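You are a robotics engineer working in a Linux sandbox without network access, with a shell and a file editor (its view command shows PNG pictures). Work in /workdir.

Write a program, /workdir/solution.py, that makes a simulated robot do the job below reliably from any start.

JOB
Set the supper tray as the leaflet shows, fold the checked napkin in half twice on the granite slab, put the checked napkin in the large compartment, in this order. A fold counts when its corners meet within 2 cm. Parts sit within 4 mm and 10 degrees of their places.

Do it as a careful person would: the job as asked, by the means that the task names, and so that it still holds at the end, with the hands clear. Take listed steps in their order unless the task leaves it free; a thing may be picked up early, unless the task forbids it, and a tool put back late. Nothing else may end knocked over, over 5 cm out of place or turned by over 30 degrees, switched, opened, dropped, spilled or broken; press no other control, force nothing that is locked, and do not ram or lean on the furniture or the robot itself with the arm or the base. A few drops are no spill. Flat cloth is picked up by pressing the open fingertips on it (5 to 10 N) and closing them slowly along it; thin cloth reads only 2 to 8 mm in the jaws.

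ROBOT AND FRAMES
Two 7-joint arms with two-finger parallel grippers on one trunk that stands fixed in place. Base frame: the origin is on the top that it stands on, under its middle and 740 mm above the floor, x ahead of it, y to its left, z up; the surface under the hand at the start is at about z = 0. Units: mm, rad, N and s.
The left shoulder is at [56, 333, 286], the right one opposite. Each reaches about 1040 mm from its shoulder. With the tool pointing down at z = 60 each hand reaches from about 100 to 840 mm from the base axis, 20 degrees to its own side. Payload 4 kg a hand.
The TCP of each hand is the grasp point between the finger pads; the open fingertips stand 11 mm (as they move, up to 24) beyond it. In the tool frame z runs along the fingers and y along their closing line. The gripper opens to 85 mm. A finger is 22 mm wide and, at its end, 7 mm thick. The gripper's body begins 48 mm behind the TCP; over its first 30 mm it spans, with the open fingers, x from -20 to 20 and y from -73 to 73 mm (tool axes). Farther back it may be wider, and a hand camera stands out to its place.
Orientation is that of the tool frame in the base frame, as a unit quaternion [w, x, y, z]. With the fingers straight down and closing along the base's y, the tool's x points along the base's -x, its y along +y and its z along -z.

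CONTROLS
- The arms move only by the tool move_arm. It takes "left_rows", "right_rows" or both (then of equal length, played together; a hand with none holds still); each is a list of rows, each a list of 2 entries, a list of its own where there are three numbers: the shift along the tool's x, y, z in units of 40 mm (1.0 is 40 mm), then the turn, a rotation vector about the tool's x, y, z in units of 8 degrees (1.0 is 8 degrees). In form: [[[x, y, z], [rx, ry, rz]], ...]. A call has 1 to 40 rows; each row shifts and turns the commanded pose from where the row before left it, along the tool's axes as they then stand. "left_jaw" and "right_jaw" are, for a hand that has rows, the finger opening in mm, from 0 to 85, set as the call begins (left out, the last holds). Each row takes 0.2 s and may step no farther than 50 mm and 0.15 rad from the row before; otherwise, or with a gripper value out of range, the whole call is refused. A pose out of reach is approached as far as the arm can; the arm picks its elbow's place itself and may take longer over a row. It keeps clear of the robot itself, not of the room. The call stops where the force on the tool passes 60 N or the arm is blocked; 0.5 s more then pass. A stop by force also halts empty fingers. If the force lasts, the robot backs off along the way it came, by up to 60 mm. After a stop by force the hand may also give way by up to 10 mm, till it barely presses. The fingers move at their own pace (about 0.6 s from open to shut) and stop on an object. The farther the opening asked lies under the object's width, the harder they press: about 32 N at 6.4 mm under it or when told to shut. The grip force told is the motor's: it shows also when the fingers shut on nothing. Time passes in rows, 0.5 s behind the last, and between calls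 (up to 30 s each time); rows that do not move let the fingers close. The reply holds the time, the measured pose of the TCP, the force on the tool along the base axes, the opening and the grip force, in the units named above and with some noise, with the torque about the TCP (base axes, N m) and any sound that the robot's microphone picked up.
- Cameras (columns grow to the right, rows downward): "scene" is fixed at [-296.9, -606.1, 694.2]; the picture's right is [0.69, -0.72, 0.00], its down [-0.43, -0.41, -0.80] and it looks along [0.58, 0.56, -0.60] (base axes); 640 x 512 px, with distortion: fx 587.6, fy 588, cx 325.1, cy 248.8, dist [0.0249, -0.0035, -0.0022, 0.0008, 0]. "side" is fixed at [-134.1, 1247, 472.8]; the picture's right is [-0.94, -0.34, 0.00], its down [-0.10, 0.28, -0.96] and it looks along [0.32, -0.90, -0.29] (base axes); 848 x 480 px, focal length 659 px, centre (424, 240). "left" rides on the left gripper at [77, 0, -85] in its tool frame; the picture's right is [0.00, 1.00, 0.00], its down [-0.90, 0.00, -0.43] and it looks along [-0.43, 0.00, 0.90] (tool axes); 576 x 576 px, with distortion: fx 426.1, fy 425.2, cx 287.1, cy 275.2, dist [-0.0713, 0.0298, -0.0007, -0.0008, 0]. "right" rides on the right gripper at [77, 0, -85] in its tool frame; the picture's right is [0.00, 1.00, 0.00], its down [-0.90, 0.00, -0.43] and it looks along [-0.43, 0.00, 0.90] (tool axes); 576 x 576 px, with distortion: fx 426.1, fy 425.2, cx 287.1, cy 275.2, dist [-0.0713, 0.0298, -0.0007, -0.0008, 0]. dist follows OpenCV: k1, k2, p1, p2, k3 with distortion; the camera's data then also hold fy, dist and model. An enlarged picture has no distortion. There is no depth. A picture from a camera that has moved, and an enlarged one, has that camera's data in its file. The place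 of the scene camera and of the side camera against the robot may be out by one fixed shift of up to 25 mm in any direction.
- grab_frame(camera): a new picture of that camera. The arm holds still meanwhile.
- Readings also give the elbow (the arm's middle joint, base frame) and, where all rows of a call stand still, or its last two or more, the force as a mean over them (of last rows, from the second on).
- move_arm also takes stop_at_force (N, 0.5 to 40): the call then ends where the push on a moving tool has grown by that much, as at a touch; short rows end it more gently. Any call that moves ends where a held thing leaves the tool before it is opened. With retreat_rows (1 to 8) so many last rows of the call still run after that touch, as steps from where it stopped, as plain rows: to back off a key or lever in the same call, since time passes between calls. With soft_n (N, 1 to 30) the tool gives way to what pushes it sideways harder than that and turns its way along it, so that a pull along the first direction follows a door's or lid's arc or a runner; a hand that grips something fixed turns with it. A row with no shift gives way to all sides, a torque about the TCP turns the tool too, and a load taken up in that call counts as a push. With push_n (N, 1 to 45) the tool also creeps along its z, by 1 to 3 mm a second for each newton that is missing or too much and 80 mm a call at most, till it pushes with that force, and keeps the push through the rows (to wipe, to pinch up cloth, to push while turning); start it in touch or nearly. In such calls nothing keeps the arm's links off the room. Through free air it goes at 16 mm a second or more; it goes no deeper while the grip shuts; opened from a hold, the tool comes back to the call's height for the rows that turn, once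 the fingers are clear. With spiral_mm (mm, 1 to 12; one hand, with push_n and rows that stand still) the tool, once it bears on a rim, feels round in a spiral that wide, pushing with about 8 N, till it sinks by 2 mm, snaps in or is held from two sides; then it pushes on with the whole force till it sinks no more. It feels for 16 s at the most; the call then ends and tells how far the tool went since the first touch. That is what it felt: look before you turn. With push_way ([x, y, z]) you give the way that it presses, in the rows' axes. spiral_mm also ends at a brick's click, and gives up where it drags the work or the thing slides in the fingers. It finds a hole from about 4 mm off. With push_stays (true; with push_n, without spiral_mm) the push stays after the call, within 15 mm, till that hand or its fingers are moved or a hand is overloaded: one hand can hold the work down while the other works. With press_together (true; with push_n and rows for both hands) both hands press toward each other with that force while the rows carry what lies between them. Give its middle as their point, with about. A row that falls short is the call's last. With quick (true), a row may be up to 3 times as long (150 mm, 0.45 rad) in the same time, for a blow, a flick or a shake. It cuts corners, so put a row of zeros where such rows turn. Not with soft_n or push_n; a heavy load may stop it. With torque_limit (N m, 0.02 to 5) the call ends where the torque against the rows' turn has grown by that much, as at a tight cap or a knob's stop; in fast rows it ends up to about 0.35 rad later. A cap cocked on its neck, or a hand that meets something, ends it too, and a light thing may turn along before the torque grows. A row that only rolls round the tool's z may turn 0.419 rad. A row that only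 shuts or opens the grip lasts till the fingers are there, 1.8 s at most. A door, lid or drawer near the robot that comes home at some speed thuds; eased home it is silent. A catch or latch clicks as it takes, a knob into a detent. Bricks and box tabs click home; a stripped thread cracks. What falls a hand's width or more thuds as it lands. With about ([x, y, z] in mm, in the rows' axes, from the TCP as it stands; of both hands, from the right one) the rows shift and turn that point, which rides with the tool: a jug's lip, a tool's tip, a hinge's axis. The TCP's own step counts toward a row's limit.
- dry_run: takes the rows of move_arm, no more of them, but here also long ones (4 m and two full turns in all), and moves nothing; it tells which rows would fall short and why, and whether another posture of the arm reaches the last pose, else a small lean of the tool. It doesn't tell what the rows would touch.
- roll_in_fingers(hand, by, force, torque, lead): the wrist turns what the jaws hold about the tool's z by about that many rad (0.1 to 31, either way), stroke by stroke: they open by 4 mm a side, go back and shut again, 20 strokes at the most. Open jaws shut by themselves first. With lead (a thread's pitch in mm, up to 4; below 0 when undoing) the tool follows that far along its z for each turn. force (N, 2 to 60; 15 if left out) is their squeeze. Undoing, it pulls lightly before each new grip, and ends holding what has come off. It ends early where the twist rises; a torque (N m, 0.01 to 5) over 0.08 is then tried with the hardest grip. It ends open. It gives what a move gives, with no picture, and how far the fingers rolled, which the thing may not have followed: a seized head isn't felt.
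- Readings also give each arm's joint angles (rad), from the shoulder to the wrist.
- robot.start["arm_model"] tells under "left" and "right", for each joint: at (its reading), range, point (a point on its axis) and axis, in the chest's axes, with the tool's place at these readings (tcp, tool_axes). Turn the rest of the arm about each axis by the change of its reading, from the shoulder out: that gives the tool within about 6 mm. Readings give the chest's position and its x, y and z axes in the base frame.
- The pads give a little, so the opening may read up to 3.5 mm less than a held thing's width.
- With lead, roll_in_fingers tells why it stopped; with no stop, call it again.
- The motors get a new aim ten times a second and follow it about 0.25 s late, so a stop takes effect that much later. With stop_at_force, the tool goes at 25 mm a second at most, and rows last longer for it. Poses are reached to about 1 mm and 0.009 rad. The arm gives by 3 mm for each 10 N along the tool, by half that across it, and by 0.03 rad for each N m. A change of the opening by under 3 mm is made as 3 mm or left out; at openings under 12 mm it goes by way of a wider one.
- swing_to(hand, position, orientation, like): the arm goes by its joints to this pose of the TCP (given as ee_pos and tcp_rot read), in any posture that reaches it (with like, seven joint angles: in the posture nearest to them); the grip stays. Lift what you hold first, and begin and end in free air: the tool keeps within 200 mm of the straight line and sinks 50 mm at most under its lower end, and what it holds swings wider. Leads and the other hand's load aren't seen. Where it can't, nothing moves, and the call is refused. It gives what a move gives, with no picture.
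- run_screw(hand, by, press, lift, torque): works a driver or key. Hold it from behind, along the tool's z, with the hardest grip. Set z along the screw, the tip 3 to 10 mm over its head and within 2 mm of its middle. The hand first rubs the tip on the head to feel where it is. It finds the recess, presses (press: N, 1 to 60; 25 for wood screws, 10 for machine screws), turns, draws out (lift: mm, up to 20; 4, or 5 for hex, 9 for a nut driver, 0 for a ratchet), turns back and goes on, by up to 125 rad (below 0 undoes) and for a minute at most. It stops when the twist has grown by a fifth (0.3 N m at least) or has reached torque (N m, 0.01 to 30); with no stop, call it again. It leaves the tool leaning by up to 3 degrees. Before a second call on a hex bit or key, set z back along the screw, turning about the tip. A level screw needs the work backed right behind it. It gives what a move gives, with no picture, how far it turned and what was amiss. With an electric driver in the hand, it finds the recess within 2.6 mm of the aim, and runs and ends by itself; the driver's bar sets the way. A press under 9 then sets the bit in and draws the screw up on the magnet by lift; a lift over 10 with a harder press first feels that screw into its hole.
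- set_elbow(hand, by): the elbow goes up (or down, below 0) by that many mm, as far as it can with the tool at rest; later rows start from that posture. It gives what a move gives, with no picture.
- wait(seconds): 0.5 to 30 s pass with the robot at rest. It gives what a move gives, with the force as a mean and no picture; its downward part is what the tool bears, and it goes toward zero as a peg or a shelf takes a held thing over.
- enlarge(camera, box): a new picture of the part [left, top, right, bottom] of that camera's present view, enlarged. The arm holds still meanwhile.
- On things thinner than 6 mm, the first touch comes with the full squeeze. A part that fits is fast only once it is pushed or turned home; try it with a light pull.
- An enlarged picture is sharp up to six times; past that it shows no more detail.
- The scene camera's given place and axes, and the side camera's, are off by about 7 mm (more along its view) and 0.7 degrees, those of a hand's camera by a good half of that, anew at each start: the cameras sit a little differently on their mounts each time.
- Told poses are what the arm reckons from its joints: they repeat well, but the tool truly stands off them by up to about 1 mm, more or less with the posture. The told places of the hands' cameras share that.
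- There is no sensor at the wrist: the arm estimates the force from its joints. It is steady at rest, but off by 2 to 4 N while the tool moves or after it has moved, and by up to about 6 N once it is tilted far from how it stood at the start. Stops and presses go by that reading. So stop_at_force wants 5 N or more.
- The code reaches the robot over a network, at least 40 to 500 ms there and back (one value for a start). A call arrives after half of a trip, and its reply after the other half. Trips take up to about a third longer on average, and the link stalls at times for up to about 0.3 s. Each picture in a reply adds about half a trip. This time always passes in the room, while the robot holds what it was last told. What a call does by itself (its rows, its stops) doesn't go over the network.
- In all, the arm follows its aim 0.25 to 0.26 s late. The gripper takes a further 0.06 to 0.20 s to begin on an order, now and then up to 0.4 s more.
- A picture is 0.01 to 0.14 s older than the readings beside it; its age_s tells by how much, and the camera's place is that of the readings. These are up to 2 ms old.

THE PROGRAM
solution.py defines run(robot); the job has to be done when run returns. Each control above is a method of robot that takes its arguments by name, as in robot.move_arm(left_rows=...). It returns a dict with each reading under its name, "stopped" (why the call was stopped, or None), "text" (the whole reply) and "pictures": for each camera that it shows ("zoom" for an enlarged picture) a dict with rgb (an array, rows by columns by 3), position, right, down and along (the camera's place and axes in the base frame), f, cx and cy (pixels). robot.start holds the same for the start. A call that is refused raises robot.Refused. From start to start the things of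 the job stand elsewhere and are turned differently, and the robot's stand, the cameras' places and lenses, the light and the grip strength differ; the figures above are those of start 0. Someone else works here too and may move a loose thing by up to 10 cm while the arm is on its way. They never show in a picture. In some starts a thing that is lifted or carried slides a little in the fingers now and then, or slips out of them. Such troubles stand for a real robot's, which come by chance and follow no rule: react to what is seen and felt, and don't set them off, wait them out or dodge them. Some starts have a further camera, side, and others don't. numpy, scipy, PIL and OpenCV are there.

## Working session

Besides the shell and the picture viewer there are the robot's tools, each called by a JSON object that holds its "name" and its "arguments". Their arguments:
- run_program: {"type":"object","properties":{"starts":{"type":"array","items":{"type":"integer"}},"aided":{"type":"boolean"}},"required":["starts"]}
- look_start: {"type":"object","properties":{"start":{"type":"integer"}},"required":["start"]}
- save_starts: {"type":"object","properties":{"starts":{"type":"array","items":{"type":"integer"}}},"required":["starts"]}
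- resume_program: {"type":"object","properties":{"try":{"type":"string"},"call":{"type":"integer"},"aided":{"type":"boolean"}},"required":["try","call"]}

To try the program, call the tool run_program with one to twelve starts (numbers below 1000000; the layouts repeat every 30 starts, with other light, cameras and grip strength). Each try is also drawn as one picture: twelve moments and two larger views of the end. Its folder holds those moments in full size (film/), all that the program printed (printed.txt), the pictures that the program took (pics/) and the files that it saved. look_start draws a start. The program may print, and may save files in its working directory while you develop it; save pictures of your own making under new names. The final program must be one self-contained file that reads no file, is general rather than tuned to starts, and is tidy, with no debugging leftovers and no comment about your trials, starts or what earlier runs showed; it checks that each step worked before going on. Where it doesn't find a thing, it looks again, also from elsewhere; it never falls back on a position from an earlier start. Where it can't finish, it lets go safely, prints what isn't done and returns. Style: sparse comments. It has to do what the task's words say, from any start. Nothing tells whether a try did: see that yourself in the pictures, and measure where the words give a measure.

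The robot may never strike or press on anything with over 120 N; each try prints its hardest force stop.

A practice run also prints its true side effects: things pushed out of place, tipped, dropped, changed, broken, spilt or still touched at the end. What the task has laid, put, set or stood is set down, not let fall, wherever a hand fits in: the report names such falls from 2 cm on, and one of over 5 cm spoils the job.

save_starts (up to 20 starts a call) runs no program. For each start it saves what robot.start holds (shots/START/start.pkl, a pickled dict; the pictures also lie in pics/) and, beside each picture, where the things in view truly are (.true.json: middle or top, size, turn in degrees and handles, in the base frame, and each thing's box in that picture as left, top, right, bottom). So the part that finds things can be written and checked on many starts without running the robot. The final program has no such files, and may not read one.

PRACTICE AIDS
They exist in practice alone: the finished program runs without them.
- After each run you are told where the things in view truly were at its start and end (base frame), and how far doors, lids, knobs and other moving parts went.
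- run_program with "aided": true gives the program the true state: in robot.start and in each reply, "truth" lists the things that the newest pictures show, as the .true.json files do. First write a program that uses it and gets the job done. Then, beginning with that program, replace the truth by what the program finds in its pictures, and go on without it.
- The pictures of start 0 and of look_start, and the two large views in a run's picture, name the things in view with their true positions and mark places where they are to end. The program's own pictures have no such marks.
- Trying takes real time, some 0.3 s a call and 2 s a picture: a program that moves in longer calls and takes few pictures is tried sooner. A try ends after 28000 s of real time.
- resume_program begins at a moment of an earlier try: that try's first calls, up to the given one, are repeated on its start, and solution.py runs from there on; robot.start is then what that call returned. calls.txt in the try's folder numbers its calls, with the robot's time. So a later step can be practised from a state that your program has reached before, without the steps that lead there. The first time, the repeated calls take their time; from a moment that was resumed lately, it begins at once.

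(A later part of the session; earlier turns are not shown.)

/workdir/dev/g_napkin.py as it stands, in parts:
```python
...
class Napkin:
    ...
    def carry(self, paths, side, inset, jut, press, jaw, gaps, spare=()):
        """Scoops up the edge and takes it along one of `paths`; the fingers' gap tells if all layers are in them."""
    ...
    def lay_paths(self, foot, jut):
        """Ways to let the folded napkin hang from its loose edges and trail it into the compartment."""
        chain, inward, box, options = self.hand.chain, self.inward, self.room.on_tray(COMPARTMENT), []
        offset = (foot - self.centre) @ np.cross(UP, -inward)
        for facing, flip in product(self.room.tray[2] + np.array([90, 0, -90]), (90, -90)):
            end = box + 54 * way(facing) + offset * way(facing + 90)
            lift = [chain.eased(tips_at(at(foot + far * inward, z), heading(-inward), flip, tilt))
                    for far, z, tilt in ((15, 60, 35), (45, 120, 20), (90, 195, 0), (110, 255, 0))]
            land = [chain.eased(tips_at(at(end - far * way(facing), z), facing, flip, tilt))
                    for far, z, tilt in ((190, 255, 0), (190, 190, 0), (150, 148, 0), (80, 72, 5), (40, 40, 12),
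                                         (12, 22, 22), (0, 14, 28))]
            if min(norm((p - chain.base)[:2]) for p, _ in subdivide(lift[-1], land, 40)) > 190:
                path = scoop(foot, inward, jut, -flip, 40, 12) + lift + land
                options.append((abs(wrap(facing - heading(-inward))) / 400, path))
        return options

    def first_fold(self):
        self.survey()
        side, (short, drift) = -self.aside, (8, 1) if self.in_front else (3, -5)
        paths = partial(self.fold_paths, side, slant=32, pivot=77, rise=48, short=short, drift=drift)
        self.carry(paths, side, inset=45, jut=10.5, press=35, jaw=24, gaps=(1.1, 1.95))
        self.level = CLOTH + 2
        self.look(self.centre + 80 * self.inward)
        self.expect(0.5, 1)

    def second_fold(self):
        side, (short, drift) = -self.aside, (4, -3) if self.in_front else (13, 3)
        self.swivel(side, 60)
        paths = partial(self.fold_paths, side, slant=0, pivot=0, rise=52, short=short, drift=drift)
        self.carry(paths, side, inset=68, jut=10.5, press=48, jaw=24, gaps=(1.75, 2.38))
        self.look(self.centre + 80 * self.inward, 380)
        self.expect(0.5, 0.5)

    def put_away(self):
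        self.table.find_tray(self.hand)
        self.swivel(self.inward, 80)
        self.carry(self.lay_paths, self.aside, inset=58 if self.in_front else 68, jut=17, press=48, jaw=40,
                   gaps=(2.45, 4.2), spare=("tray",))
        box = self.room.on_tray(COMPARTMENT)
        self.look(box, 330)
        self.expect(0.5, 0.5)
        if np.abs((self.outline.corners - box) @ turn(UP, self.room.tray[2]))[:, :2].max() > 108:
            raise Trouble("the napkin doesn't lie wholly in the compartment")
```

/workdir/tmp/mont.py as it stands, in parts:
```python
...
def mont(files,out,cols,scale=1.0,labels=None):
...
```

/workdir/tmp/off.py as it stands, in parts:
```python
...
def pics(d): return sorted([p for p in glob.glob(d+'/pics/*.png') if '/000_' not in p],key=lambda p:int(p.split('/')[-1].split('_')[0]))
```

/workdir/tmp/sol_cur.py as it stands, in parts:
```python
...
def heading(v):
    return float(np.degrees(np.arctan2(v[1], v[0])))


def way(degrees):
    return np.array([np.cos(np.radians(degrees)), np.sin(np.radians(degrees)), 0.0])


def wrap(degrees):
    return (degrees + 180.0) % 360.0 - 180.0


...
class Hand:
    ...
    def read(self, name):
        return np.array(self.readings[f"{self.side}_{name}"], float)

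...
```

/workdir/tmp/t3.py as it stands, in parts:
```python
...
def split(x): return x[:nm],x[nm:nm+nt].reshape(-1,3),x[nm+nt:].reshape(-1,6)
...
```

```bash
cd /workdir; python - <<'E'
p='dev/g_napkin.py'; s=open(p).read()
s=s.replace("(8, 1) if self.in_front else (3, -5)","(7, -1) if self.in_front else (3, -7)")
s=s.replace("side, (short, drift) = -self.aside, (4, -3) if self.in_front else (13, 3)","side, short = -self.aside, 4 if self.in_front else 13")
s=s.replace("rise=52, short=short, drift=drift)","rise=52, short=short, drift=-3)")
s=s.replace("""        for facing, flip in product(self.room.tray[2] + np.array([90, 0, -90]), (90, -90)):
            end = box + 54 * way(facing) + offset * way(facing + 90)""","""        for facing, flip, lean in product(self.room.tray[2] + np.array([90, 0, -90]), (90, -90), (28, 18, 8)):
            end = box + (71 - jut) * way(facing) + offset * way(facing + 90)""")
s=s.replace("way(facing), z), facing, flip, tilt))\n","way(facing), z), facing, flip, min(tilt, lean)))\n")
s=s.replace("options.append((abs(wrap(facing - heading(-inward))) / 400, path))","options.append((abs(wrap(facing - heading(-inward))) / 400 + (28 - lean) / 60, path))")
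s=s.replace("""        self.carry(self.lay_paths, self.aside, inset=58 if self.in_front else 68, jut=17, press=48, jaw=40,
                   gaps=(2.45, 4.2), spare=("tray",))""","""        self.carry(self.lay_paths, self.aside, inset=60, jut=12.5, press=48, jaw=40, gaps=(2.45, 3.5), spare=("tray",))""")
open(p,'w').write(s)
E
sed -n '/def lay_paths/,$p' dev/g_napkin.py; cat dev/d_parts.py
```

```text
    def lay_paths(self, foot, jut):
        """Ways to let the folded napkin hang from its loose edges and trail it into the compartment."""
        chain, inward, box, options = self.hand.chain, self.inward, self.room.on_tray(COMPARTMENT), []
        offset = (foot - self.centre) @ np.cross(UP, -inward)
        for facing, flip, lean in product(self.room.tray[2] + np.array([90, 0, -90]), (90, -90), (28, 18, 8)):
            end = box + (71 - jut) * way(facing) + offset * way(facing + 90)
            lift = [chain.eased(tips_at(at(foot + far * inward, z), heading(-inward), flip, tilt))
                    for far, z, tilt in ((15, 60, 35), (45, 120, 20), (90, 195, 0), (110, 255, 0))]
            land = [chain.eased(tips_at(at(end - far * way(facing), z), facing, flip, min(tilt, lean)))
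                    for far, z, tilt in ((190, 255, 0), (190, 190, 0), (150, 148, 0), (80, 72, 5), (40, 40, 12),
                                         (12, 22, 22), (0, 14, 28))]
            if min(norm((p - chain.base)[:2]) for p, _ in subdivide(lift[-1], land, 40)) > 190:
                path = scoop(foot, inward, jut, -flip, 40, 12) + lift + land
                options.append((abs(wrap(facing - heading(-inward))) / 400 + (28 - lean) / 60, path))
        return options

    def first_fold(self):
        self.survey()
        side, (short, drift) = -self.aside, (7, -1) if self.in_front else (3, -7)
        paths = partial(self.fold_paths, side, slant=32, pivot=77, rise=48, short=short, drift=drift)
        self.carry(paths, side, inset=45, jut=10.5, press=35, jaw=24, gaps=(1.1, 1.95))
        self.level = CLOTH + 2
        self.look(self.centre + 80 * self.inward)
        self.expect(0.5, 1)

    def second_fold(self):
        side, short = -self.aside, 4 if self.in_front else 13
        self.swivel(side, 60)
        paths = partial(self.fold_paths, side, slant=0, pivot=0, rise=52, short=short, drift=-3)
        self.carry(paths, side, inset=68, jut=10.5, press=48, jaw=24, gaps=(1.75, 2.38))
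        self.look(self.centre + 80 * self.inward, 380)
        self.expect(0.5, 0.5)

    def put_away(self):
        self.table.find_tray(self.hand)
        self.swivel(self.inward, 80)
        self.carry(self.lay_paths, self.aside, inset=60, jut=12.5, press=48, jaw=40, gaps=(2.45, 3.5), spare=("tray",))
        box = self.room.on_tray(COMPARTMENT)
        self.look(box, 330)
        self.expect(0.5, 0.5)
        if np.abs((self.outline.corners - box) @ turn(UP, self.room.tray[2]))[:, :2].max() > 108:
            raise Trouble("the napkin doesn't lie wholly in the compartment")


class Part:
    """A round part. Its pose is the middle of its foot and its turn."""

    period, under, pitches = None, (), (0, 15, 30)

    def __init__(self, name, profile, grip, spots, tint, shades=None):
        """grip: the fingertips' height and the width between them.
        spots: how far ahead of and beside its middle it may be taken, and the opening to come with.
        tint: the mix of colours in which it stands out; shades: the bounds of its two hues."""
        self.name, self.profile, self.tint, self.shades = name, profile, np.float32(tint), shades
        (self.tips, self.width), self.spots = grip, spots
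        self.radius, self.top = np.max(profile, axis=0)
        self.shape = np.array([r * way(a) + z * UP for r, z in profile for a in range(0, 360, 10)])
        self.pose, self.placed, self.bias = None, False, np.zeros(3)

    @property
    def lies(self):
        return self.pose[1][2, 2] < 0.5

    def body(self, pose=None):
        p, r = pose or self.pose
        return p + self.shape @ r.T

    def posts(self):
        if self.lies:
            return [(self.body().mean(axis=0), 0.6 * self.top, self.pose[0][2] + self.radius)]
        return [(self.pose[0], max(r0, r1), self.pose[0][2] + z)
                for (r0, _), (r1, z) in zip(self.profile, self.profile[1:])]

    def moved(self, before):
        """How far its foot or its top has moved."""
        return max(norm(self.pose[0] - before[0] + z * (self.pose[1] - before[1])[:, 2]) for z in (0, self.top))

    def leaning(self, pose, room):
        """Poses near the given one in which the part leans on something."""
        middle, leans = pose[0] + 0.6 * self.top * pose[1][:, 2], [turn(way(a), 14) for a in range(0, 360, 90)]
        z = room.level(pose[0]) + self.profile[0][0] / 4
        return [pose] + [(at(middle - 0.6 * self.top * lean[:, 2], z), lean @ upright(pose[1])) for lean in leans]

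    def grip_yaws(self):
        return heading(self.pose[1][:, 2]) + np.array([0, 180]) if self.lies else range(0, 360, 15)

    def edges(self, view, pose):
        """Points of the part that show as its outline, and the outward normals in the picture."""
        pixels = view.project(self.body(pose))
        hull = cv2.convexHull(pixels.astype(np.float32), returnPoints=False)[:, 0]
        hull = np.append(hull, hull[0])
        run = np.append(0, np.cumsum(np.linalg.norm(np.diff(pixels[hull], axis=0), axis=1)))
        points = np.stack([np.interp(np.arange(100) / 100 * run[-1], run, c) for c in self.shape[hull].T], axis=1)
        pixels = view.project(pose[0] + points @ pose[1].T)
        along = np.roll(pixels, -1, axis=0) - np.roll(pixels, 1, axis=0)
        return points, along[:, ::-1] * [1, -1] / np.maximum(np.linalg.norm(along, axis=1), 1e-6)[:, None]

    def turned(self, view, pose):
        """The pose, with a turn about the part's axis where marks show it."""
        return pose

    def guesses(self, view, centre, half, level):
        """Poses at which a patch of its colour and size shows."""
        points = grid(at(centre, level + 0.6 * self.top), 0, half, 3)
        rgb, free = view.sample(points, view.balanced(1.0)) + 0.01, view.sample(points, view.free) > 0
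        (a, b), (a0, a1, b0, b1) = hues(rgb), self.shades
        votes = np.float32((a > a0) & (a < a1) & (b > b0) & (b < b1) & (rgb.max(axis=-1) > 0.35) & free)
        away = np.linalg.norm(grid(np.zeros(3), 0, 75, 3), axis=-1) - self.radius
        inside, around = away < -2, np.abs(away - 24) < 8
        score = cv2.filter2D(votes, -1, inside / inside.sum() - 1.5 * around / around.sum()) - 0.25
        return [(at(points[i], level), np.eye(3)) for i in peaks(score, 3, 15)]


class Cup(Part):
    """The soup cup; it is held by its wall and seen by its light rim."""

    pitches = (0, 15, 30, 42)

    def edges(self, view, pose):
        out = np.array([way(a) for a in range(0, 360, 6)])
        points = np.vstack([40.7 * out, 37.8 * out]) + self.top * UP
        return points, view.across(pose[0] + points @ pose[1].T, np.vstack([out, -out]) @ pose[1].T, pose[1][:, 2])[1]


class Cover(Part):
    under = ("cup",)


class Pot(Part):
    """A salt or pepper pot; its x runs toward one of its three holes."""

    def leaning(self, pose, room):
        middle, z = pose[0] + self.top / 2 * pose[1][:, 2], room.level(pose[0]) + self.radius + 1
        lying = [turn(way(a), 94) for a in range(0, 360, 30)]
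        return super().leaning(pose, room) + [(at(middle - self.top / 2 * r[:, 2], z), r) for r in lying]

    def turned(self, view, pose):
        if pose[1][2, 2] < 0.9:
            return pose
        top = pose[0] + self.top * pose[1][:, 2]
        light = np.log(view.sample(grid(top, 0, 11, 0.25), view.colours()[..., 0]) + 1)
        dark = ndimage.gaussian_filter(light, 9) - ndimage.gaussian_filter(light, 2.5)
        scores = []
        for yaw in range(120):
            holes = [np.rint(44 + 22 * way(yaw + a)).astype(int) for a in (0, 120, 240)]
            three = np.array([dark[i - 9:i + 10, j - 9:j + 10] for i, j, _ in holes])
            scores.append(np.max(three.min(axis=0) + three.mean(axis=0)))
        if max(scores) < 0.12:
            return pose
        self.period = 120
        return pose[0], turn(pose[1][:, 2], (np.argmax(scores) - heading(pose[1][:, 0]) + 60) % 120 - 60) @ pose[1]


class Spoon(Part):
    """The spoon; its x runs toward the bowl."""

    period, pitches = 360, (0, 15, 30, 40)

    def __init__(self):
        spots = [(0, 0, 30), (22, 0, 22), (22, 2, 17), (22, -2, 17)]
        super().__init__("spoon", [(8, 0), (8, 12)], (2, 11.5), spots, (0, 0.35, 0.65))
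        hollow = [[62.3 + 23.3 * c, 17.3 * s, 12, *-unit([c / 26, s / 20, 0])] for c, s, _ in map(way, range(0, 360, 12))]
        bowl = [[62.3 + 26.2 * c, 20 * s, 12, *unit([c / 26, s / 20, 0])] for c, s, _ in map(way, range(-156, 157, 12))]
        sides = [[x, s * np.interp(x, [-86, 34], [6.9, 4.4]), 11, 0, s, 0] for s in (1, -1) for x in range(-82, 31, 4)]
        end = [[-85.3, y, 11, -1, 0, 0] for y in (-4, -2, 0, 2, 4)]
        self.outline, self.normals = np.hsplit(np.array(hollow + bowl + sides + end), 2)
        self.shape = np.vstack([self.outline[30::2], self.outline[30::2] * [1, 1, 0]])

    def posts(self):
        p, r = self.pose
        return [(p + x * r[:, 0], 26 if x > 50 else 12, p[2] + 13) for x in (60, 20, -5, -30, -55, -78)]

    def moved(self, before):
        return max(norm(self.pose[0] - before[0] + x * (self.pose[1] - before[1])[:, 0]) for x in (-55, 55))

    def leaning(self, pose, room):
        return [pose] + [(at(pose[0], z), upright(pose[1]) @ turn([0, 1, 0], a)) for z, a in ((18, 0), (10, 9), (10, -9))]

    def grip_yaws(self):
        return heading(self.pose[1][:, 0]) + np.array([0, 180])

    def edges(self, view, pose):
        return self.outline, view.across(pose[0] + self.outline @ pose[1].T, self.normals @ pose[1].T, pose[1][:, 2])[1]

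    def guesses(self, view, centre, half, level):
        """Poses at which a dark oval shows with a light handle leading to it."""
        points = grid(at(centre, level + 11), 0, half, 1.5)
        rgb, free = view.sample(points, view.balanced(0.7)) + 0.01, view.sample(points, view.free)
        wooden = cv2.dilate(np.uint8(np.hypot(*hues(rgb)) < 0.25), disc(1)) * cv2.erode(free, disc(1))
        slope = np.stack(np.gradient(np.log(rgb @ self.tint)), axis=-1)
        slope *= (wooden / (np.linalg.norm(slope, axis=-1) + 0.04))[..., None]
        outline, handle = (self.outline - [62.3, 0, 0]) / 1.5, self.outline[:, 0] < 34
        padded, ovals = np.pad(slope, ((20, 20), (20, 20), (0, 0))), np.zeros(free.shape)
        for r in (turn(UP, yaw) for yaw in range(0, 180, 15)):
            cells, normals = np.rint(outline[:30] @ r.T).astype(int) + 20, np.float32(self.normals[:30] @ r.T)
            falls = [padded[i:i + len(free), j:j + len(free)] @ -n[:2] for (i, j, _), n in zip(cells, normals)]
            ovals = np.maximum(ovals, np.mean(falls, axis=0))
        turns, found = np.array([turn(UP, yaw).T for yaw in range(360)]), []
        for i, j in peaks(ovals, 8, 12):
            cells = np.float32(outline @ turns + [i, j, 0])
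            falls = -np.sum(cv2.remap(slope, cells[..., 1], cells[..., 0], cv2.INTER_LINEAR)
                            * (self.normals @ turns)[..., :2], axis=-1)
            sides = falls[:, handle].mean(axis=1)
            r = turns[np.argmax(sides)].T
            found.append((sides.max() + ovals[i, j], at(points[i, j] - 62.3 * r[:, 0], level), r))
        return [f[1:] for f in sorted(found, key=lambda f: -f[0])[:2] if f[0] > 0.55]


def make_parts():
    pot = [(16.6, 0), (16.1, 19), (13.6, 49), (11.3, 54)], (15, 32), [(0, 0, 54)]
    return [Cup("cup", [(30.7, 0), (30.7, 9), (41, 27), (41, 68)], (42, 4), [(0, 39, 30), (0, -39, 30)],
                (0, 0, 0.7), (-0.42, -0.08, -0.55, -0.17)),
            Cover("cover", [(36, 0), (42, 8), (42, 11), (11, 18), (11, 34)], (20, 21), [(0, 0, 44)],
                  (-1.3, 0, 1), (-9, -0.4, -9, -0.55)),
            Part("dish", [(19.8, 0), (23, 16), (26, 32)], (15, 51), [(0, 0, 72)], (-1, 1.3, -0.3), (-9, -0.35, -0.15, 9)),
            Pot("salt", *pot, (0.5, 0.5, -1), (-0.25, 0.25, 0.5, 9)),
            Pot("pepper", *pot, (1, -1.1, 0), (0.5, 9, -9, 9)), Spoon()]


def fit_part(view, part, pose, give, pivot=None):
    """The pose that suits the picture, and the share of the part's outline that is met.
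    give: how far it may be off, in shifts (mm) and turns (degrees) of the pivot's frame."""
    image, give = view.balanced() @ part.tint, np.array(give, float)
    pivot = pivot or (pose[0], np.eye(3))
    held, scale = compose(inverse(pivot), pose), view.focal[0] / norm(pose[0] - view.position)

    def placed(x):
        change = give[:3] * x[:3], Rotation.from_rotvec(np.radians(give[3:] * x[3:])).as_matrix()
        return compose(compose(pivot, change), held)

    def shown(x, points):
        p, r = placed(x)
        return view.project(p + points @ r.T)

    points, across = part.edges(view, pose)
    counts = np.where(give[:3] > 1, np.clip(give[:3] * scale, 2, 20), 0).astype(int)
    shifts = np.array(list(product(*(np.arange(-n, n + 1) * 2.5 / max(n, 1) for n in counts))))
    world = pose[0] + points @ pose[1].T + (shifts * give[:3] @ pivot[1].T)[:, None]
    soft = cv2.GaussianBlur(image, (0, 0), 0.6 + 0.35 * scale)
    slope = np.stack(np.gradient(soft)[::-1], axis=-1) * view.free[..., None]
    slope /= np.linalg.norm(slope, axis=-1, keepdims=True) + 0.012
    score = np.clip(-np.sum(view.sample(world, slope) * across, axis=-1), 0, None) ** 2
    x = np.append(shifts[np.argmax(score.mean(axis=1) * (1 - 0.015 * np.sum(shifts ** 2, axis=1)))], np.zeros(3))

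    for reach in np.array([2.5, 1.6, 1.0, 1.0]) * (1 + 0.7 * scale):
        points, across = part.edges(view, placed(x))
        pixels, steep = find_edges(view, image, shown(x, points), across, reach)
        use = steep > max(0.01, 0.15 * np.percentile(steep, 85))
        for _ in range(4):
            here = shown(x, points)
            miss = np.sum((here - pixels) * across, axis=1) / (0.7 + 0.5 * scale)
            jac = np.array([np.sum((shown(x + d, points) - here) * across, axis=1) for d in 0.01 * np.eye(6)])
            jac *= 100 / (0.7 + 0.5 * scale)
            weight = use / (1 + 3 * miss ** 2)
            x = x - np.linalg.solve(jac * weight @ jac.T + np.eye(6), jac @ (weight * miss) + x)
    return placed(x), float(np.sum(use & (np.abs(miss) < 1.1)) / max(np.sum(steep != 0), 0.45 * len(points)))


def fit_leaning(view, part, pose, room):
    """The best fit of a part that doesn't stand straight, rated a little lower."""
    fits = [fit_part(view, part, guess, (4, 4, 3, 7, 7, 8) if guess[1][2, 2] > 0.5 else (5, 5, 0, 0, 0, 10))
            for guess in part.leaning(pose, room)]
    pose, share = max(fits, key=lambda fit: fit[1])
    return pose, share - 0.15


def find_part(views, part, room, near=None, fallen=False):
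    """The best fit of the part anywhere in the views, or round a point."""
    fits = [(None, 0.0)]
    for view in views:
        centre, half = (view.locate(view.centre, 0), 420) if near is None else (near, 210)
        for p, r in part.guesses(view, centre, half, 0):
            if room.distance(at(p, 30), room.posts) > 0:
                fits.append(fit_part(view, part, (at(p, room.level(p)), r), (5, 5, 0, 0, 0, 3)))
                if fallen and fits[-1][1] < 0.8:
                    fits.append(fit_leaning(view, part, (at(p, room.level(p)), r), room))
    return max(fits, key=lambda fit: fit[1])
```

View /workdir/runs/052_start100103/film.png

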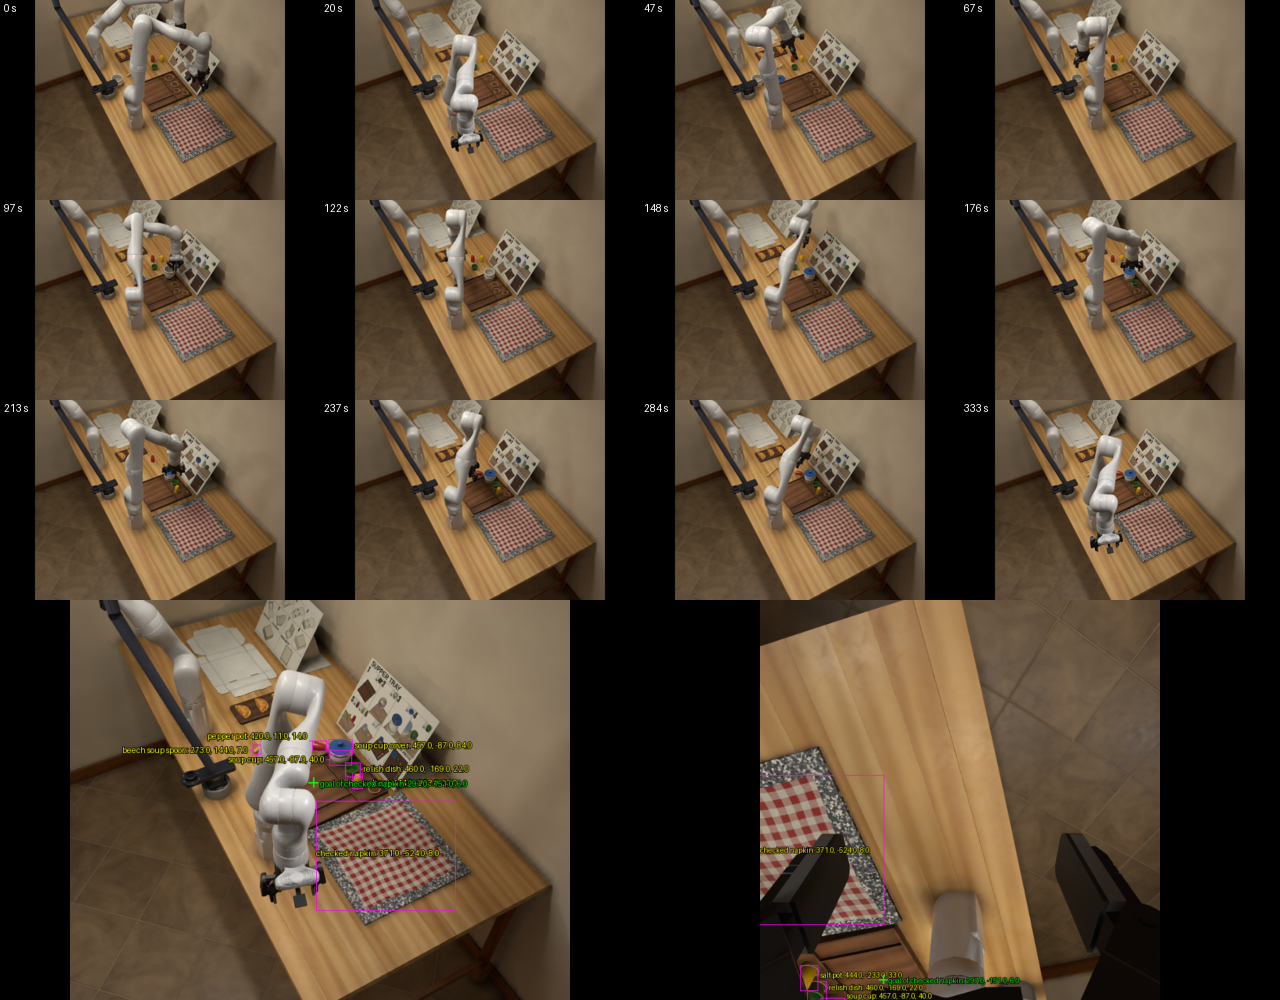

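```bash
cd /workdir; d=runs/052_start100103; ls $d/pics/*.png | sed 's/.*pics.//' | tr '\n' ' '; sed -n 92,130p $d/calls.txt | tr '\n' ';'; cat tmp/mont.py; cd tmp; python - <<'E'
from off import *
from mont import mont
P=pics('/workdir/runs/052_start100103')[-24:-4]
mont([cv2.resize(cv2.imread(p),(300,300),interpolation=cv2.INTER_AREA) for p in P],'/workdir/tmp/m1.png',5,1,[p.split('/')[-1][:3] for p in P])
E
```

```text
000_left.png 000_right.png 000_scene.png 000_side.png 005_left.png 007_left.png 010_left.png 014_right.png 016_right.png 019_right.png 022_right.png 024_right.png 027_right.png 030_right.png 035_right.png 036_right.png 040_right.png 044_right.png 051_right.png 054_right.png 058_right.png 059_right.png 062_right.png 066_right.png 073_right.png 076_right.png 078_right.png 082_right.png 086_right.png 093_right.png 095_right.png 097_right.png 101_right.png 106_right.png 113_right.png 115_right.png 118_right.png 121_right.png 128_right.png 130_right.png 132_right.png 135_right.png 138_right.png 140_right.png 142_right.png 145_right.png 147_right.png 149_right.png 152_right.png 154_right.png 156_right.png 159_right.png 92 217.1 s grab_frame;93 224.0 s move_arm;94 224.3 s grab_frame;95 225.4 s move_arm;96 229.0 s move_arm;97 229.2 s grab_frame;98 231.2 s move_arm;99 235.2 s move_arm;100 236.8 s move_arm;101 238.3 s move_arm;102 241.1 s move_arm;103 241.4 s grab_frame;104 244.7 s move_arm;105 244.9 s grab_frame;106 249.1 s move_arm;107 249.3 s grab_frame;108 261.2 s move_arm;109 261.4 s grab_frame;110 269.4 s move_arm;111 269.6 s grab_frame;112 275.6 s move_arm;113 275.8 s grab_frame;114 279.8 s move_arm;115 280.1 s grab_frame;116 284.3 s move_arm;117 284.6 s grab_frame;118 288.4 s move_arm;119 288.7 s grab_frame;120 294.5 s move_arm;121 294.8 s grab_frame;122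 299.4 s move_arm;123 299.7 s grab_frame;124 303.6 s move_arm;125 303.9 s grab_frame;126 310.9 s move_arm;127 311.1 s grab_frame;128 317.5 s move_arm;129 317.8 s grab_frame;130 333.1 s move_arm;import sys,cv2,numpy as np
def mont(files,out,cols,scale=1.0,labels=None):
    ims=[cv2.imread(f) if isinstance(f,str) else f for f in files]
    ims=[cv2.resize(i,None,fx=scale,fy=scale,interpolation=cv2.INTER_AREA if scale<1 else cv2.INTER_CUBIC) for i in ims]
    h=max(i.shape[0] for i in ims);w=max(i.shape[1] for i in ims)
    rows=(len(ims)+cols-1)//cols
    M=np.zeros((rows*h,cols*w,3),np.uint8)
    for k,i in enumerate(ims):
        i=i.copy()
        if labels: cv2.putText(i,str(labels[k]),(4,18),0,0.6,(0,255,0),2)
        M[k//cols*h:k//cols*h+i.shape[0],k%cols*w:k%cols*w+i.shape[1]]=i
    cv2.imwrite(out,M)
if __name__=='__main__':
    out,cols,scale=sys.argv[1],int(sys.argv[2]),float(sys.argv[3])
    fs=sys.argv[4:]
    mont(fs,out,cols,scale,[f.split('/')[-1][:-4] for f in fs])
```

View /workdir/tmp/m1.png

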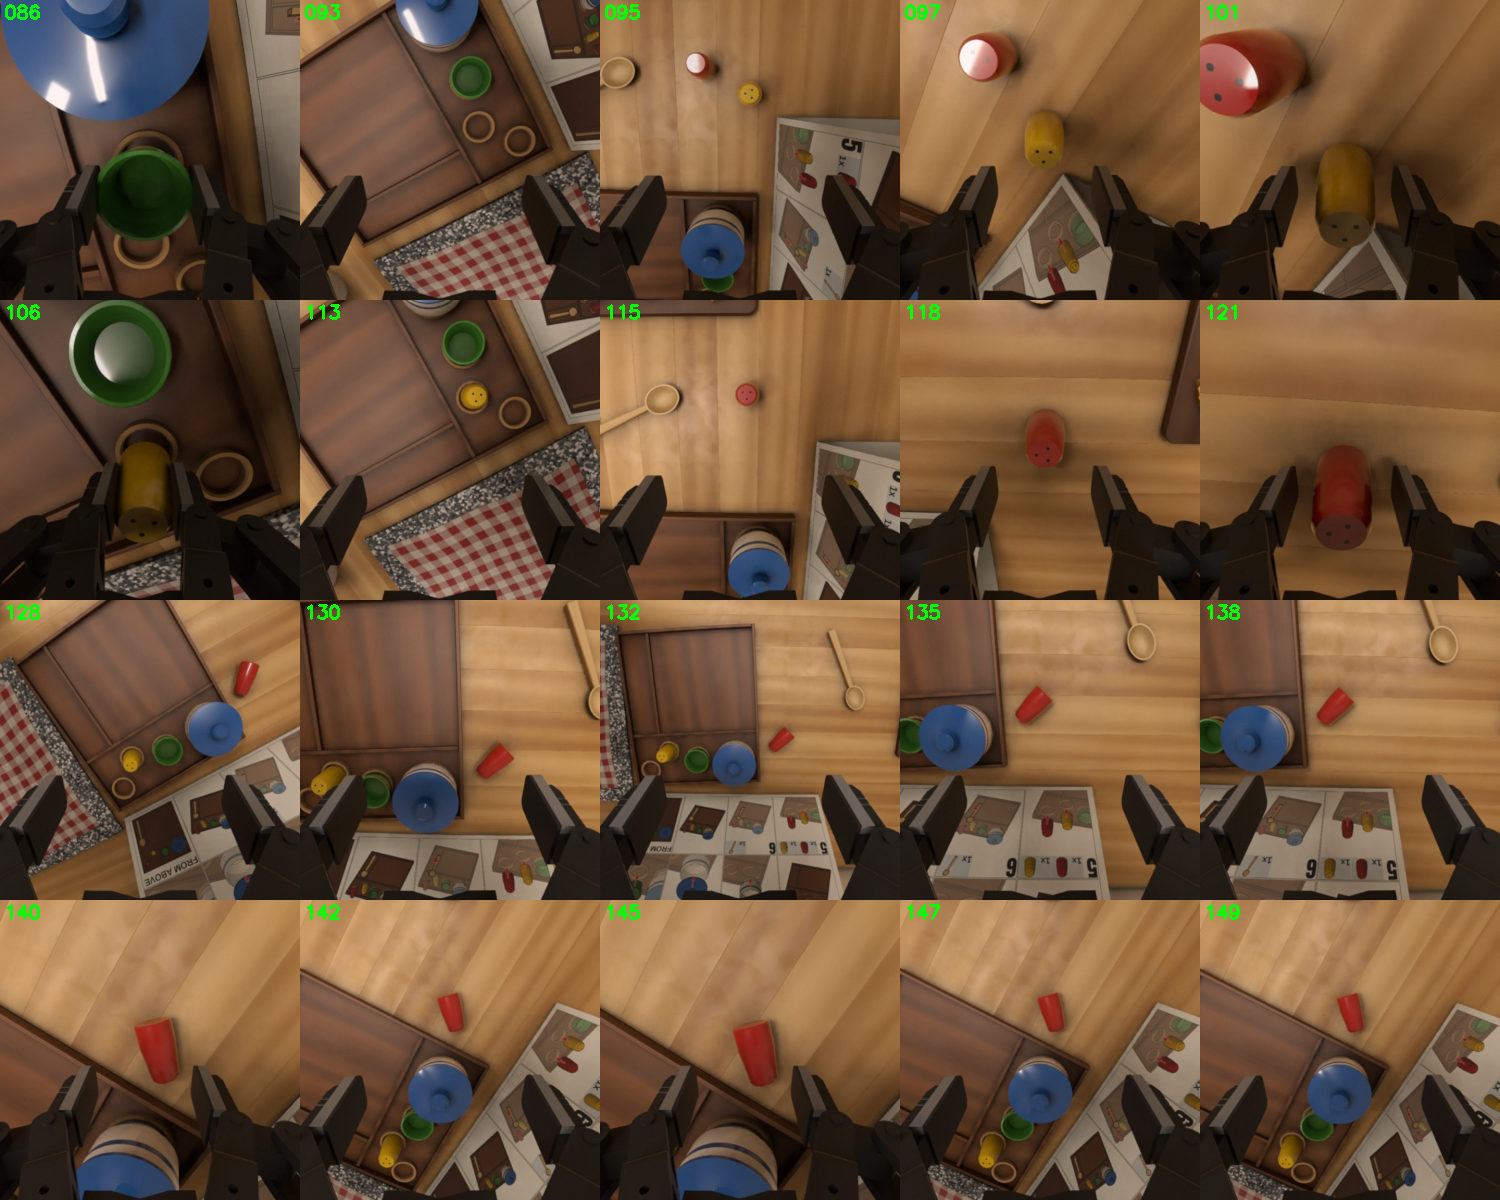

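```bash
cd /workdir; cat dev/b_view.py | head -80; cat runs/052_start100103/pics/140_right.json; ls tmp/*.py tmp/*.sh | tr '\n' ' '; cat tmp/chk.sh; wc -l tmp/mock*.py
```

```text
class View:
    """A picture from a hand's camera, with the camera's place and lens."""

    def __init__(self, picture, hand):
        self.hand = hand
        self.rgb = np.ascontiguousarray(picture["rgb"], np.uint8)
        axes = np.array([picture["right"], picture["down"], picture["along"]], float)
        self.told = np.array(picture["position"], float), Rotation.from_matrix(axes.T).as_matrix()
        self.focal = np.array([picture["f"], picture.get("fy", picture["f"])], float)
        self.centre = np.array([picture["cx"], picture["cy"]], float) - 0.5
        self.dist = np.array(picture.get("dist", np.zeros(5)), float)
        self.seat(hand.mount)
        self.free = np.ones(self.rgb.shape[:2], np.uint8)
        for box in hand_boxes(hand.gap)[:7]:
            corners = (np.array(list(product(*box))) - CAMERA) @ CAMERA_AXES
            self.hide(corners @ self.told[1].T + self.told[0], 9)
        self.free = cv2.erode(self.free, disc(1), borderValue=0)

    def hide(self, points, margin=4):
        """Leaves out what a convex body covers."""
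        if ((points - self.position) @ self.axes[:, 2]).min() > 5:
            hull = cv2.convexHull(self.project(points).astype(np.int32))
            cv2.fillConvexPoly(self.free, hull, 0)
            cv2.polylines(self.free, [hull], True, 0, 2 * margin)

    def seat(self, mount):
        """Corrects the told place by a shift and a turn (degrees) in the camera's axes."""
        self.position = self.told[0] + self.told[1] @ mount[:3]
        self.axes = self.told[1] @ Rotation.from_rotvec(np.radians(mount[3:])).as_matrix()

    def project(self, points):
        local = (np.asarray(points, float) - self.position) @ self.axes
        xy = local[..., :2] / np.maximum(local[..., 2:], 1.0)
        x, y = xy[..., 0], xy[..., 1]
        r2 = np.minimum(x * x + y * y, 1.6)
        k1, k2, p1, p2, k3 = self.dist
        radial = 1 + r2 * (k1 + r2 * (k2 + r2 * k3))
        bent = np.stack([x * radial + 2 * p1 * x * y + p2 * (r2 + 2 * x * x),
                         y * radial + 2 * p2 * x * y + p1 * (r2 + 2 * y * y)], axis=-1)
        return np.clip(bent * self.focal + self.centre, -9999, 9999)

    def rays(self, pixels):
        flat = ((np.asarray(pixels, float) - self.centre) / self.focal).reshape(-1, 1, 2)
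        xy = cv2.undistortPoints(flat, np.eye(3), self.dist).reshape(np.shape(pixels))
        return np.concatenate([xy, np.ones_like(xy[..., :1])], axis=-1) @ self.axes.T

    def locate(self, pixels, z):
        """Where the pixels' rays meet the level z."""
        rays = self.rays(pixels)
        return self.position + rays * ((z - self.position[2]) / np.minimum(rays[..., 2:], -1e-3))

    def sample(self, points, image=None):
        image = self.rgb if image is None else image
        pixels = self.project(points).astype(np.float32)
        return cv2.remap(image, pixels[..., 0], pixels[..., 1], cv2.INTER_LINEAR)

    def colours(self, blur=0.6):
        return cv2.GaussianBlur(self.rgb.astype(np.float32), (0, 0), blur) + 1

    def balanced(self, blur=0.6):
        """The colours as shares of the table's."""
        return self.colours(blur) / self.hand.wood

    def across(self, points, normals, axis=UP):
        """The pixels of edges that lie square to `axis`, and their normals in the picture."""
        pixels = self.project(points)
        tangents = self.project(points + np.cross(axis, normals)) - pixels
        across = tangents[:, ::-1] * [1, -1] / np.maximum(np.linalg.norm(tangents, axis=1), 1e-6)[:, None]
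        return pixels, across * np.sign(np.sum((self.project(points + normals) - pixels) * across, axis=1))[:, None]


def hues(rgb):
    """Red against green and green against blue."""
    return np.log(rgb[..., 0] / rgb[..., 1]), np.log(rgb[..., 1] / rgb[..., 2])


def wood_colour(views):
    """The commonest warm colour, which is the table's."""
{"position": [404.9, 62.9, 205.9], "right": [0.8411, 0.5235, -0.1357], "down": [0.5408, -0.8158, 0.2052], "along": [-0.0033, -0.2461, -0.9693], "f": 426.1, "cx": 287.1, "cy": 275.2, "fy": 425.2, "dist": [-0.0713, 0.0298, -0.0007, -0.0008, 0], "model": "radial", "age_s": 0.028}tmp/an19.py tmp/b_new.py tmp/build.sh tmp/build2.sh tmp/build3.sh tmp/build4.sh tmp/build5.sh tmp/build6.sh tmp/cal.py tmp/cal2.py tmp/cal_an.py tmp/chk.sh tmp/crop.py tmp/fast.py tmp/final.sh tmp/flips.py tmp/g_napkin_old.py tmp/g_napkin_v2.py tmp/g_napkin_v3.py tmp/g_napkin_v4.py tmp/jit.py tmp/mc.py tmp/mc2.py tmp/mk.sh tmp/mk2.sh tmp/mock.py tmp/mont.py tmp/mv.py tmp/o1.py tmp/o2.py tmp/off.py tmp/opt.py tmp/r1.sh tmp/reach.py tmp/reach2.py tmp/reach3.py tmp/res.sh tmp/runm.py tmp/s1.py tmp/s2.py tmp/s2.sh tmp/s3.py tmp/s3.sh tmp/s4.py tmp/s4.sh tmp/s5.py tmp/sim.py tmp/sl.py tmp/sol_cur.py tmp/sum.sh tmp/t.py tmp/t1.py tmp/t10.py tmp/t11.py tmp/t12.py tmp/t13.py tmp/t14.py tmp/t15.py tmp/t16.py tmp/t17.py tmp/t18.py tmp/t19.py tmp/t2.py tmp/t20.py tmp/t21.py tmp/t22.py tmp/t23.py tmp/t24.py tmp/t25.py tmp/t26.py tmp/t27.py tmp/t28.py tmp/t29.py tmp/t3.py tmp/t30.py tmp/t31.py tmp/t32.py tmp/t33.py tmp/t4.py tmp/t5.py tmp/t6.py tmp/t7.py tmp/t8.py tmp/t9.py tmp/tab.py tmp/tagm.py tmp/tr.py tmp/tr.sh tmp/u1.py tmp/u2.py tmp/u3.py tmp/u4.py tmp/u5.py tmp/v1.py tmp/vl.py tmp/vl2.py #!/bin/bash
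cd /workdir; for s in "$@"; do ( python tmp/mock.py $s >/dev/null 2>tmp/err_$s.txt; echo "$s $(grep -h -E 'LOC (trouble|facing)' tmp/mk_start$s/log.txt | cut -c5- | sed "s,\[.*t11,,;s,t11,," | tr '\n' ' ') $(tail -1 tmp/err_$s.txt)"; rm -rf tmp/mk_start$s tmp/err_$s.txt ) & while [ $(jobs -r | wc -l) -ge 2 ]; do sleep 0.2; done; done; wait
67 tmp/mock.py
```

```bash
cd /workdir; cat tmp/mock.py | cut -c1-220; cat tmp/mc2.py | cut -c1-220 | head -50
```

```text
import pickle,sys,os,importlib.util,numpy as np,json,cv2,time
from scipy.spatial.transform import Rotation
spec=importlib.util.spec_from_file_location('solution','/workdir/solution.py')
os.makedirs('/workdir/tmp/mk_start%s'%sys.argv[1],exist_ok=True); os.chdir('/workdir/tmp/mk_start%s'%sys.argv[1]); open('log.txt','w').close()
S=importlib.util.module_from_spec(spec); spec.loader.exec_module(S)
class Robot:
    class Refused(Exception): pass
    def __init__(s,n):
        s.start=pickle.load(open('/workdir/shots/%d/start.pkl'%(n%30),'rb')); s.r=dict(s.start); s.ch={h:S.Chain(s.start,h) for h in('left','right')}; s.n=0
        s.t0=list({t['name']:t for c in ('right','left','scene','side') for t in json.load(open('/workdir/shots/%d/pics/000_%s.true.json'%(n%30,c)))['things']}.values()); s.held=None
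        s.c=np.array([t for t in s.t0 if t['name']=='checked napkin'][0]['own_corners']); s.start['truth']=s.truth(); s.rows=0; s.mid=s.c.mean(0); s.size=np.array([161.,161.]); s.yaw=0
    def truth(s):
        out=[dict(t) for t in s.t0]
        for t in out:
            if t['name']=='checked napkin': t['own_corners']=s.c.tolist()
        return out
    def out(s,text=""):
        s.c[:,2]=30 if os.environ.get("UP") else s.c[:,2]
        s.r.update(text=text,stopped=None,truth=s.truth()); return dict(s.r)
    def put(s,h,p,R,q):
        x,y,z,w=Rotation.from_matrix(R).as_quat(); s.r[h+'_ee_pos']=p.round(1).tolist(); s.r[h+'_tcp_rot']=[w,x,y,z]; s.r[h+'_joint angles']=q.tolist()
    def move_arm(s,**k):
        for h in('left','right'):
            if h+'_rows' not in k: continue
            p=np.array(s.r[h+'_ee_pos'])
            w,x,y,z=s.r[h+'_tcp_rot']; R=Rotation.from_quat([x,y,z,w]).as_matrix()
            W={'soup cup':5,'soup cup cover':22,'relish dish':51,'salt pot':31,'pepper pot':31,'beech soup spoon':12}
            near=min((t for t in s.t0 if t['name'] in W),key=lambda t:abs(np.linalg.norm((t['centre']-p-15*R[:,2])[:2])-39*(t['name']=='soup cup')))
            if s.held and k.get(h+'_jaw',0)>5:
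                t=s.held[0]; z0=66 if 'cover' in t['name'] else 6; t['centre'][2]=z0+t['size'][2]/2; t['foot_top_z']=[z0,z0+t['size'][2]]; s.held=None; s.r[h+'_finger_gap']=k[h+'_jaw']
            elif k.get(h+'_jaw',9)<5 and np.linalg.norm(near['centre']-p)<75:
                s.held=(near,R.T@(near['centre']-p),near['yaw']-S.heading(R[:,1])); s.r[h+'_finger_gap']=W[near['name']]
            elif h+'_jaw' in k:
                if s.r[h+'_finger_gap']>5 and k[h+'_jaw']<5: s.g=p
                if s.r[h+'_finger_gap']<5 and k[h+'_jaw']>5 and p[2]<80:
                    d=(p-s.g)[:2]; ax=int(abs(d[1])>abs(d[0])); sg=np.sign(d[ax]); c=s.c.copy()
                    if s.n<2:
                        for i in range(4):
                            if (c[i,ax]-c[:,ax].mean())*sg<0:
                                j=min((j for j in range(4) if (c[j,ax]-c[:,ax].mean())*sg>0),key=lambda j:abs(c[j,1-ax]-c[i,1-ax])); s.c[i]=c[j]
                        s.mid[ax]+=sg*81; s.size[ax]/=2
                    else: s.mid[:2]=p[:2]+80*S.unit(S.at(R[:,2],0))[:2]
                    s.n+=1
                s.r[h+'_finger_gap']=max(k[h+'_jaw'],(1.6,2.0,2.9)[min(s.n,2)])
            w,x,y,z=s.r[h+'_tcp_rot']; R=Rotation.from_quat([x,y,z,w]).as_matrix(); q=np.array([s.r[h+'_joint angles']])
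            assert 1<=len(k[h+'_rows'])<=40
            for d,r in k[h+'_rows']:
                assert np.linalg.norm(d)*40<=50*(1+2*k.get("quick",0)) and np.linalg.norm(r)*8<=8.6*(1+2*k.get("quick",0)); s.rows+=1
                p=p+R@np.array(d)*40; R=R@Rotation.from_rotvec(np.radians(8*np.array(r))).as_matrix(); q,_,_=s.ch[h].approach(q,(p,R),3)
            if k.get('push_n') and s.r[h+'_finger_gap']>60:
                p0=np.array(s.r[h+'_ee_pos']); a=sum(r[2] for d,r in k[h+'_rows'])*-8; T=S.turn(S.UP,a); s.c=(s.c-p0)@T.T+p0+(p-p0)*[1,1,0]; s.mid=T@(s.mid-p0)+p0+(p-p0)*[1,1,0]
                s.yaw+=a
                if abs(s.yaw)>60: q4=round(s.yaw/90); s.yaw-=90*q4; s.size=s.size[::-1].copy() if q4%2 else s.size
            s.put(h,p,R,q[0])
            if s.held: t=s.held[0]; t['centre']=(p+R@s.held[1]).tolist(); t['yaw']=s.held[2]+S.heading(R[:,1])
        return s.out()
    def swing_to(s,hand,position,orientation,like):
        w,x,y,z=orientation; s.put(hand,np.array(position),Rotation.from_quat([x,y,z,w]).as_matrix(),np.array(like)); return s.out()
    def grab_frame(s,camera): return {'pictures':{camera:s.start['pictures'].get(camera)},'truth':s.truth(),'text':''}
    def enlarge(s,camera,box): return {'pictures':{'zoom':s.start['pictures'].get(camera)},'truth':s.truth(),'text':''}
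R=Robot(int(sys.argv[1]))
def fake(view,near,half=270):
    ce=R.mid.copy(); sz=R.size
    O=S.Outline(ce,R.yaw,[np.array([ce+sz[k%2]*S.way(R.yaw+90*k)+t*S.way(R.yaw+90*k+90) for t in np.arange(-sz[1-k%2]+12,sz[1-k%2]-12,3)]) for k in range(4)]); O.whole=True; return O
os.environ["MOCK"]="1"; S.see_rim=lambda v,near,n,reach:(S.at([t for t in R.t0 if t["name"]=="granite slab"][0]["top"],0)-193*n,n)
S.see_napkin=fake; S.fit_tray=lambda v,p,m,*c,**k:(p,m,1.0)
t=time.time(); S.run(R); print('cpu %.1f rows %d'%(time.time()-t,R.rows),end=' ')
__name__='x'; exec(open('/workdir/tmp/mc.py').read())
for seed in range(int(sys.argv[1]),int(sys.argv[2])):
    l=seed%30; rng=np.random.default_rng(seed); r,T,th=scene(l); room=T.room
    T.see_tray=lambda v,s:room.tray; T.sits=lambda *a:True; T.notice=lambda *a,**k:True
    k=3+seed%3
    for p in T.parts[:k]: T.note(p,(T.place_of(p),np.eye(3))); p.placed=True
    part=T.parts[k]; r.width=part.width
    while True:
        p=room.on_tray((rng.uniform(-160,160),rng.uniform(-140,400))); p[2]=room.level(p)
        if k<5: pose=(p+17.6*UP,turn(way(rng.uniform(0,360)),94))
        else: pose=(room.on_tray((rng.uniform(-90,0),140+14.6+rng.uniform(0,4))),turn(UP,-1+(5 if seed%2 else 175)))
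        B=part.body(pose)
        if room.distance(B,(part.name,'table','tray')).min()>3 and (k==5 or room.over_tray(B).min()>0): break
    T.note(part,pose); t=time.time(); moves=[]; f=T.put; T.put=lambda m:(moves.append((m.hand.side,int(m.hold[1][2,2]*100),m.goal[0].round().tolist())),f(m))[1]
    try: T.set_part(part); res='ok'
    except Trouble as e: res='FAIL %s'%e
    print(seed,part.name,pose[0]-at(room.tray,0),round(heading(pose[1][:,2])),res,moves,'%.1f %.0fs'%(r.worst,time.time()-t),flush=True)
    if 'FAIL' in res and len(sys.argv)>3:
        for h in T.hands:
            G=grips(h,part); print('   ',h.side,[(round(c,2),round(H[1][2,2],2),round(h.chain.plan([compose(part.pose,inverse(H))],h.joints)[1],2)) for c,H,o in G])
```

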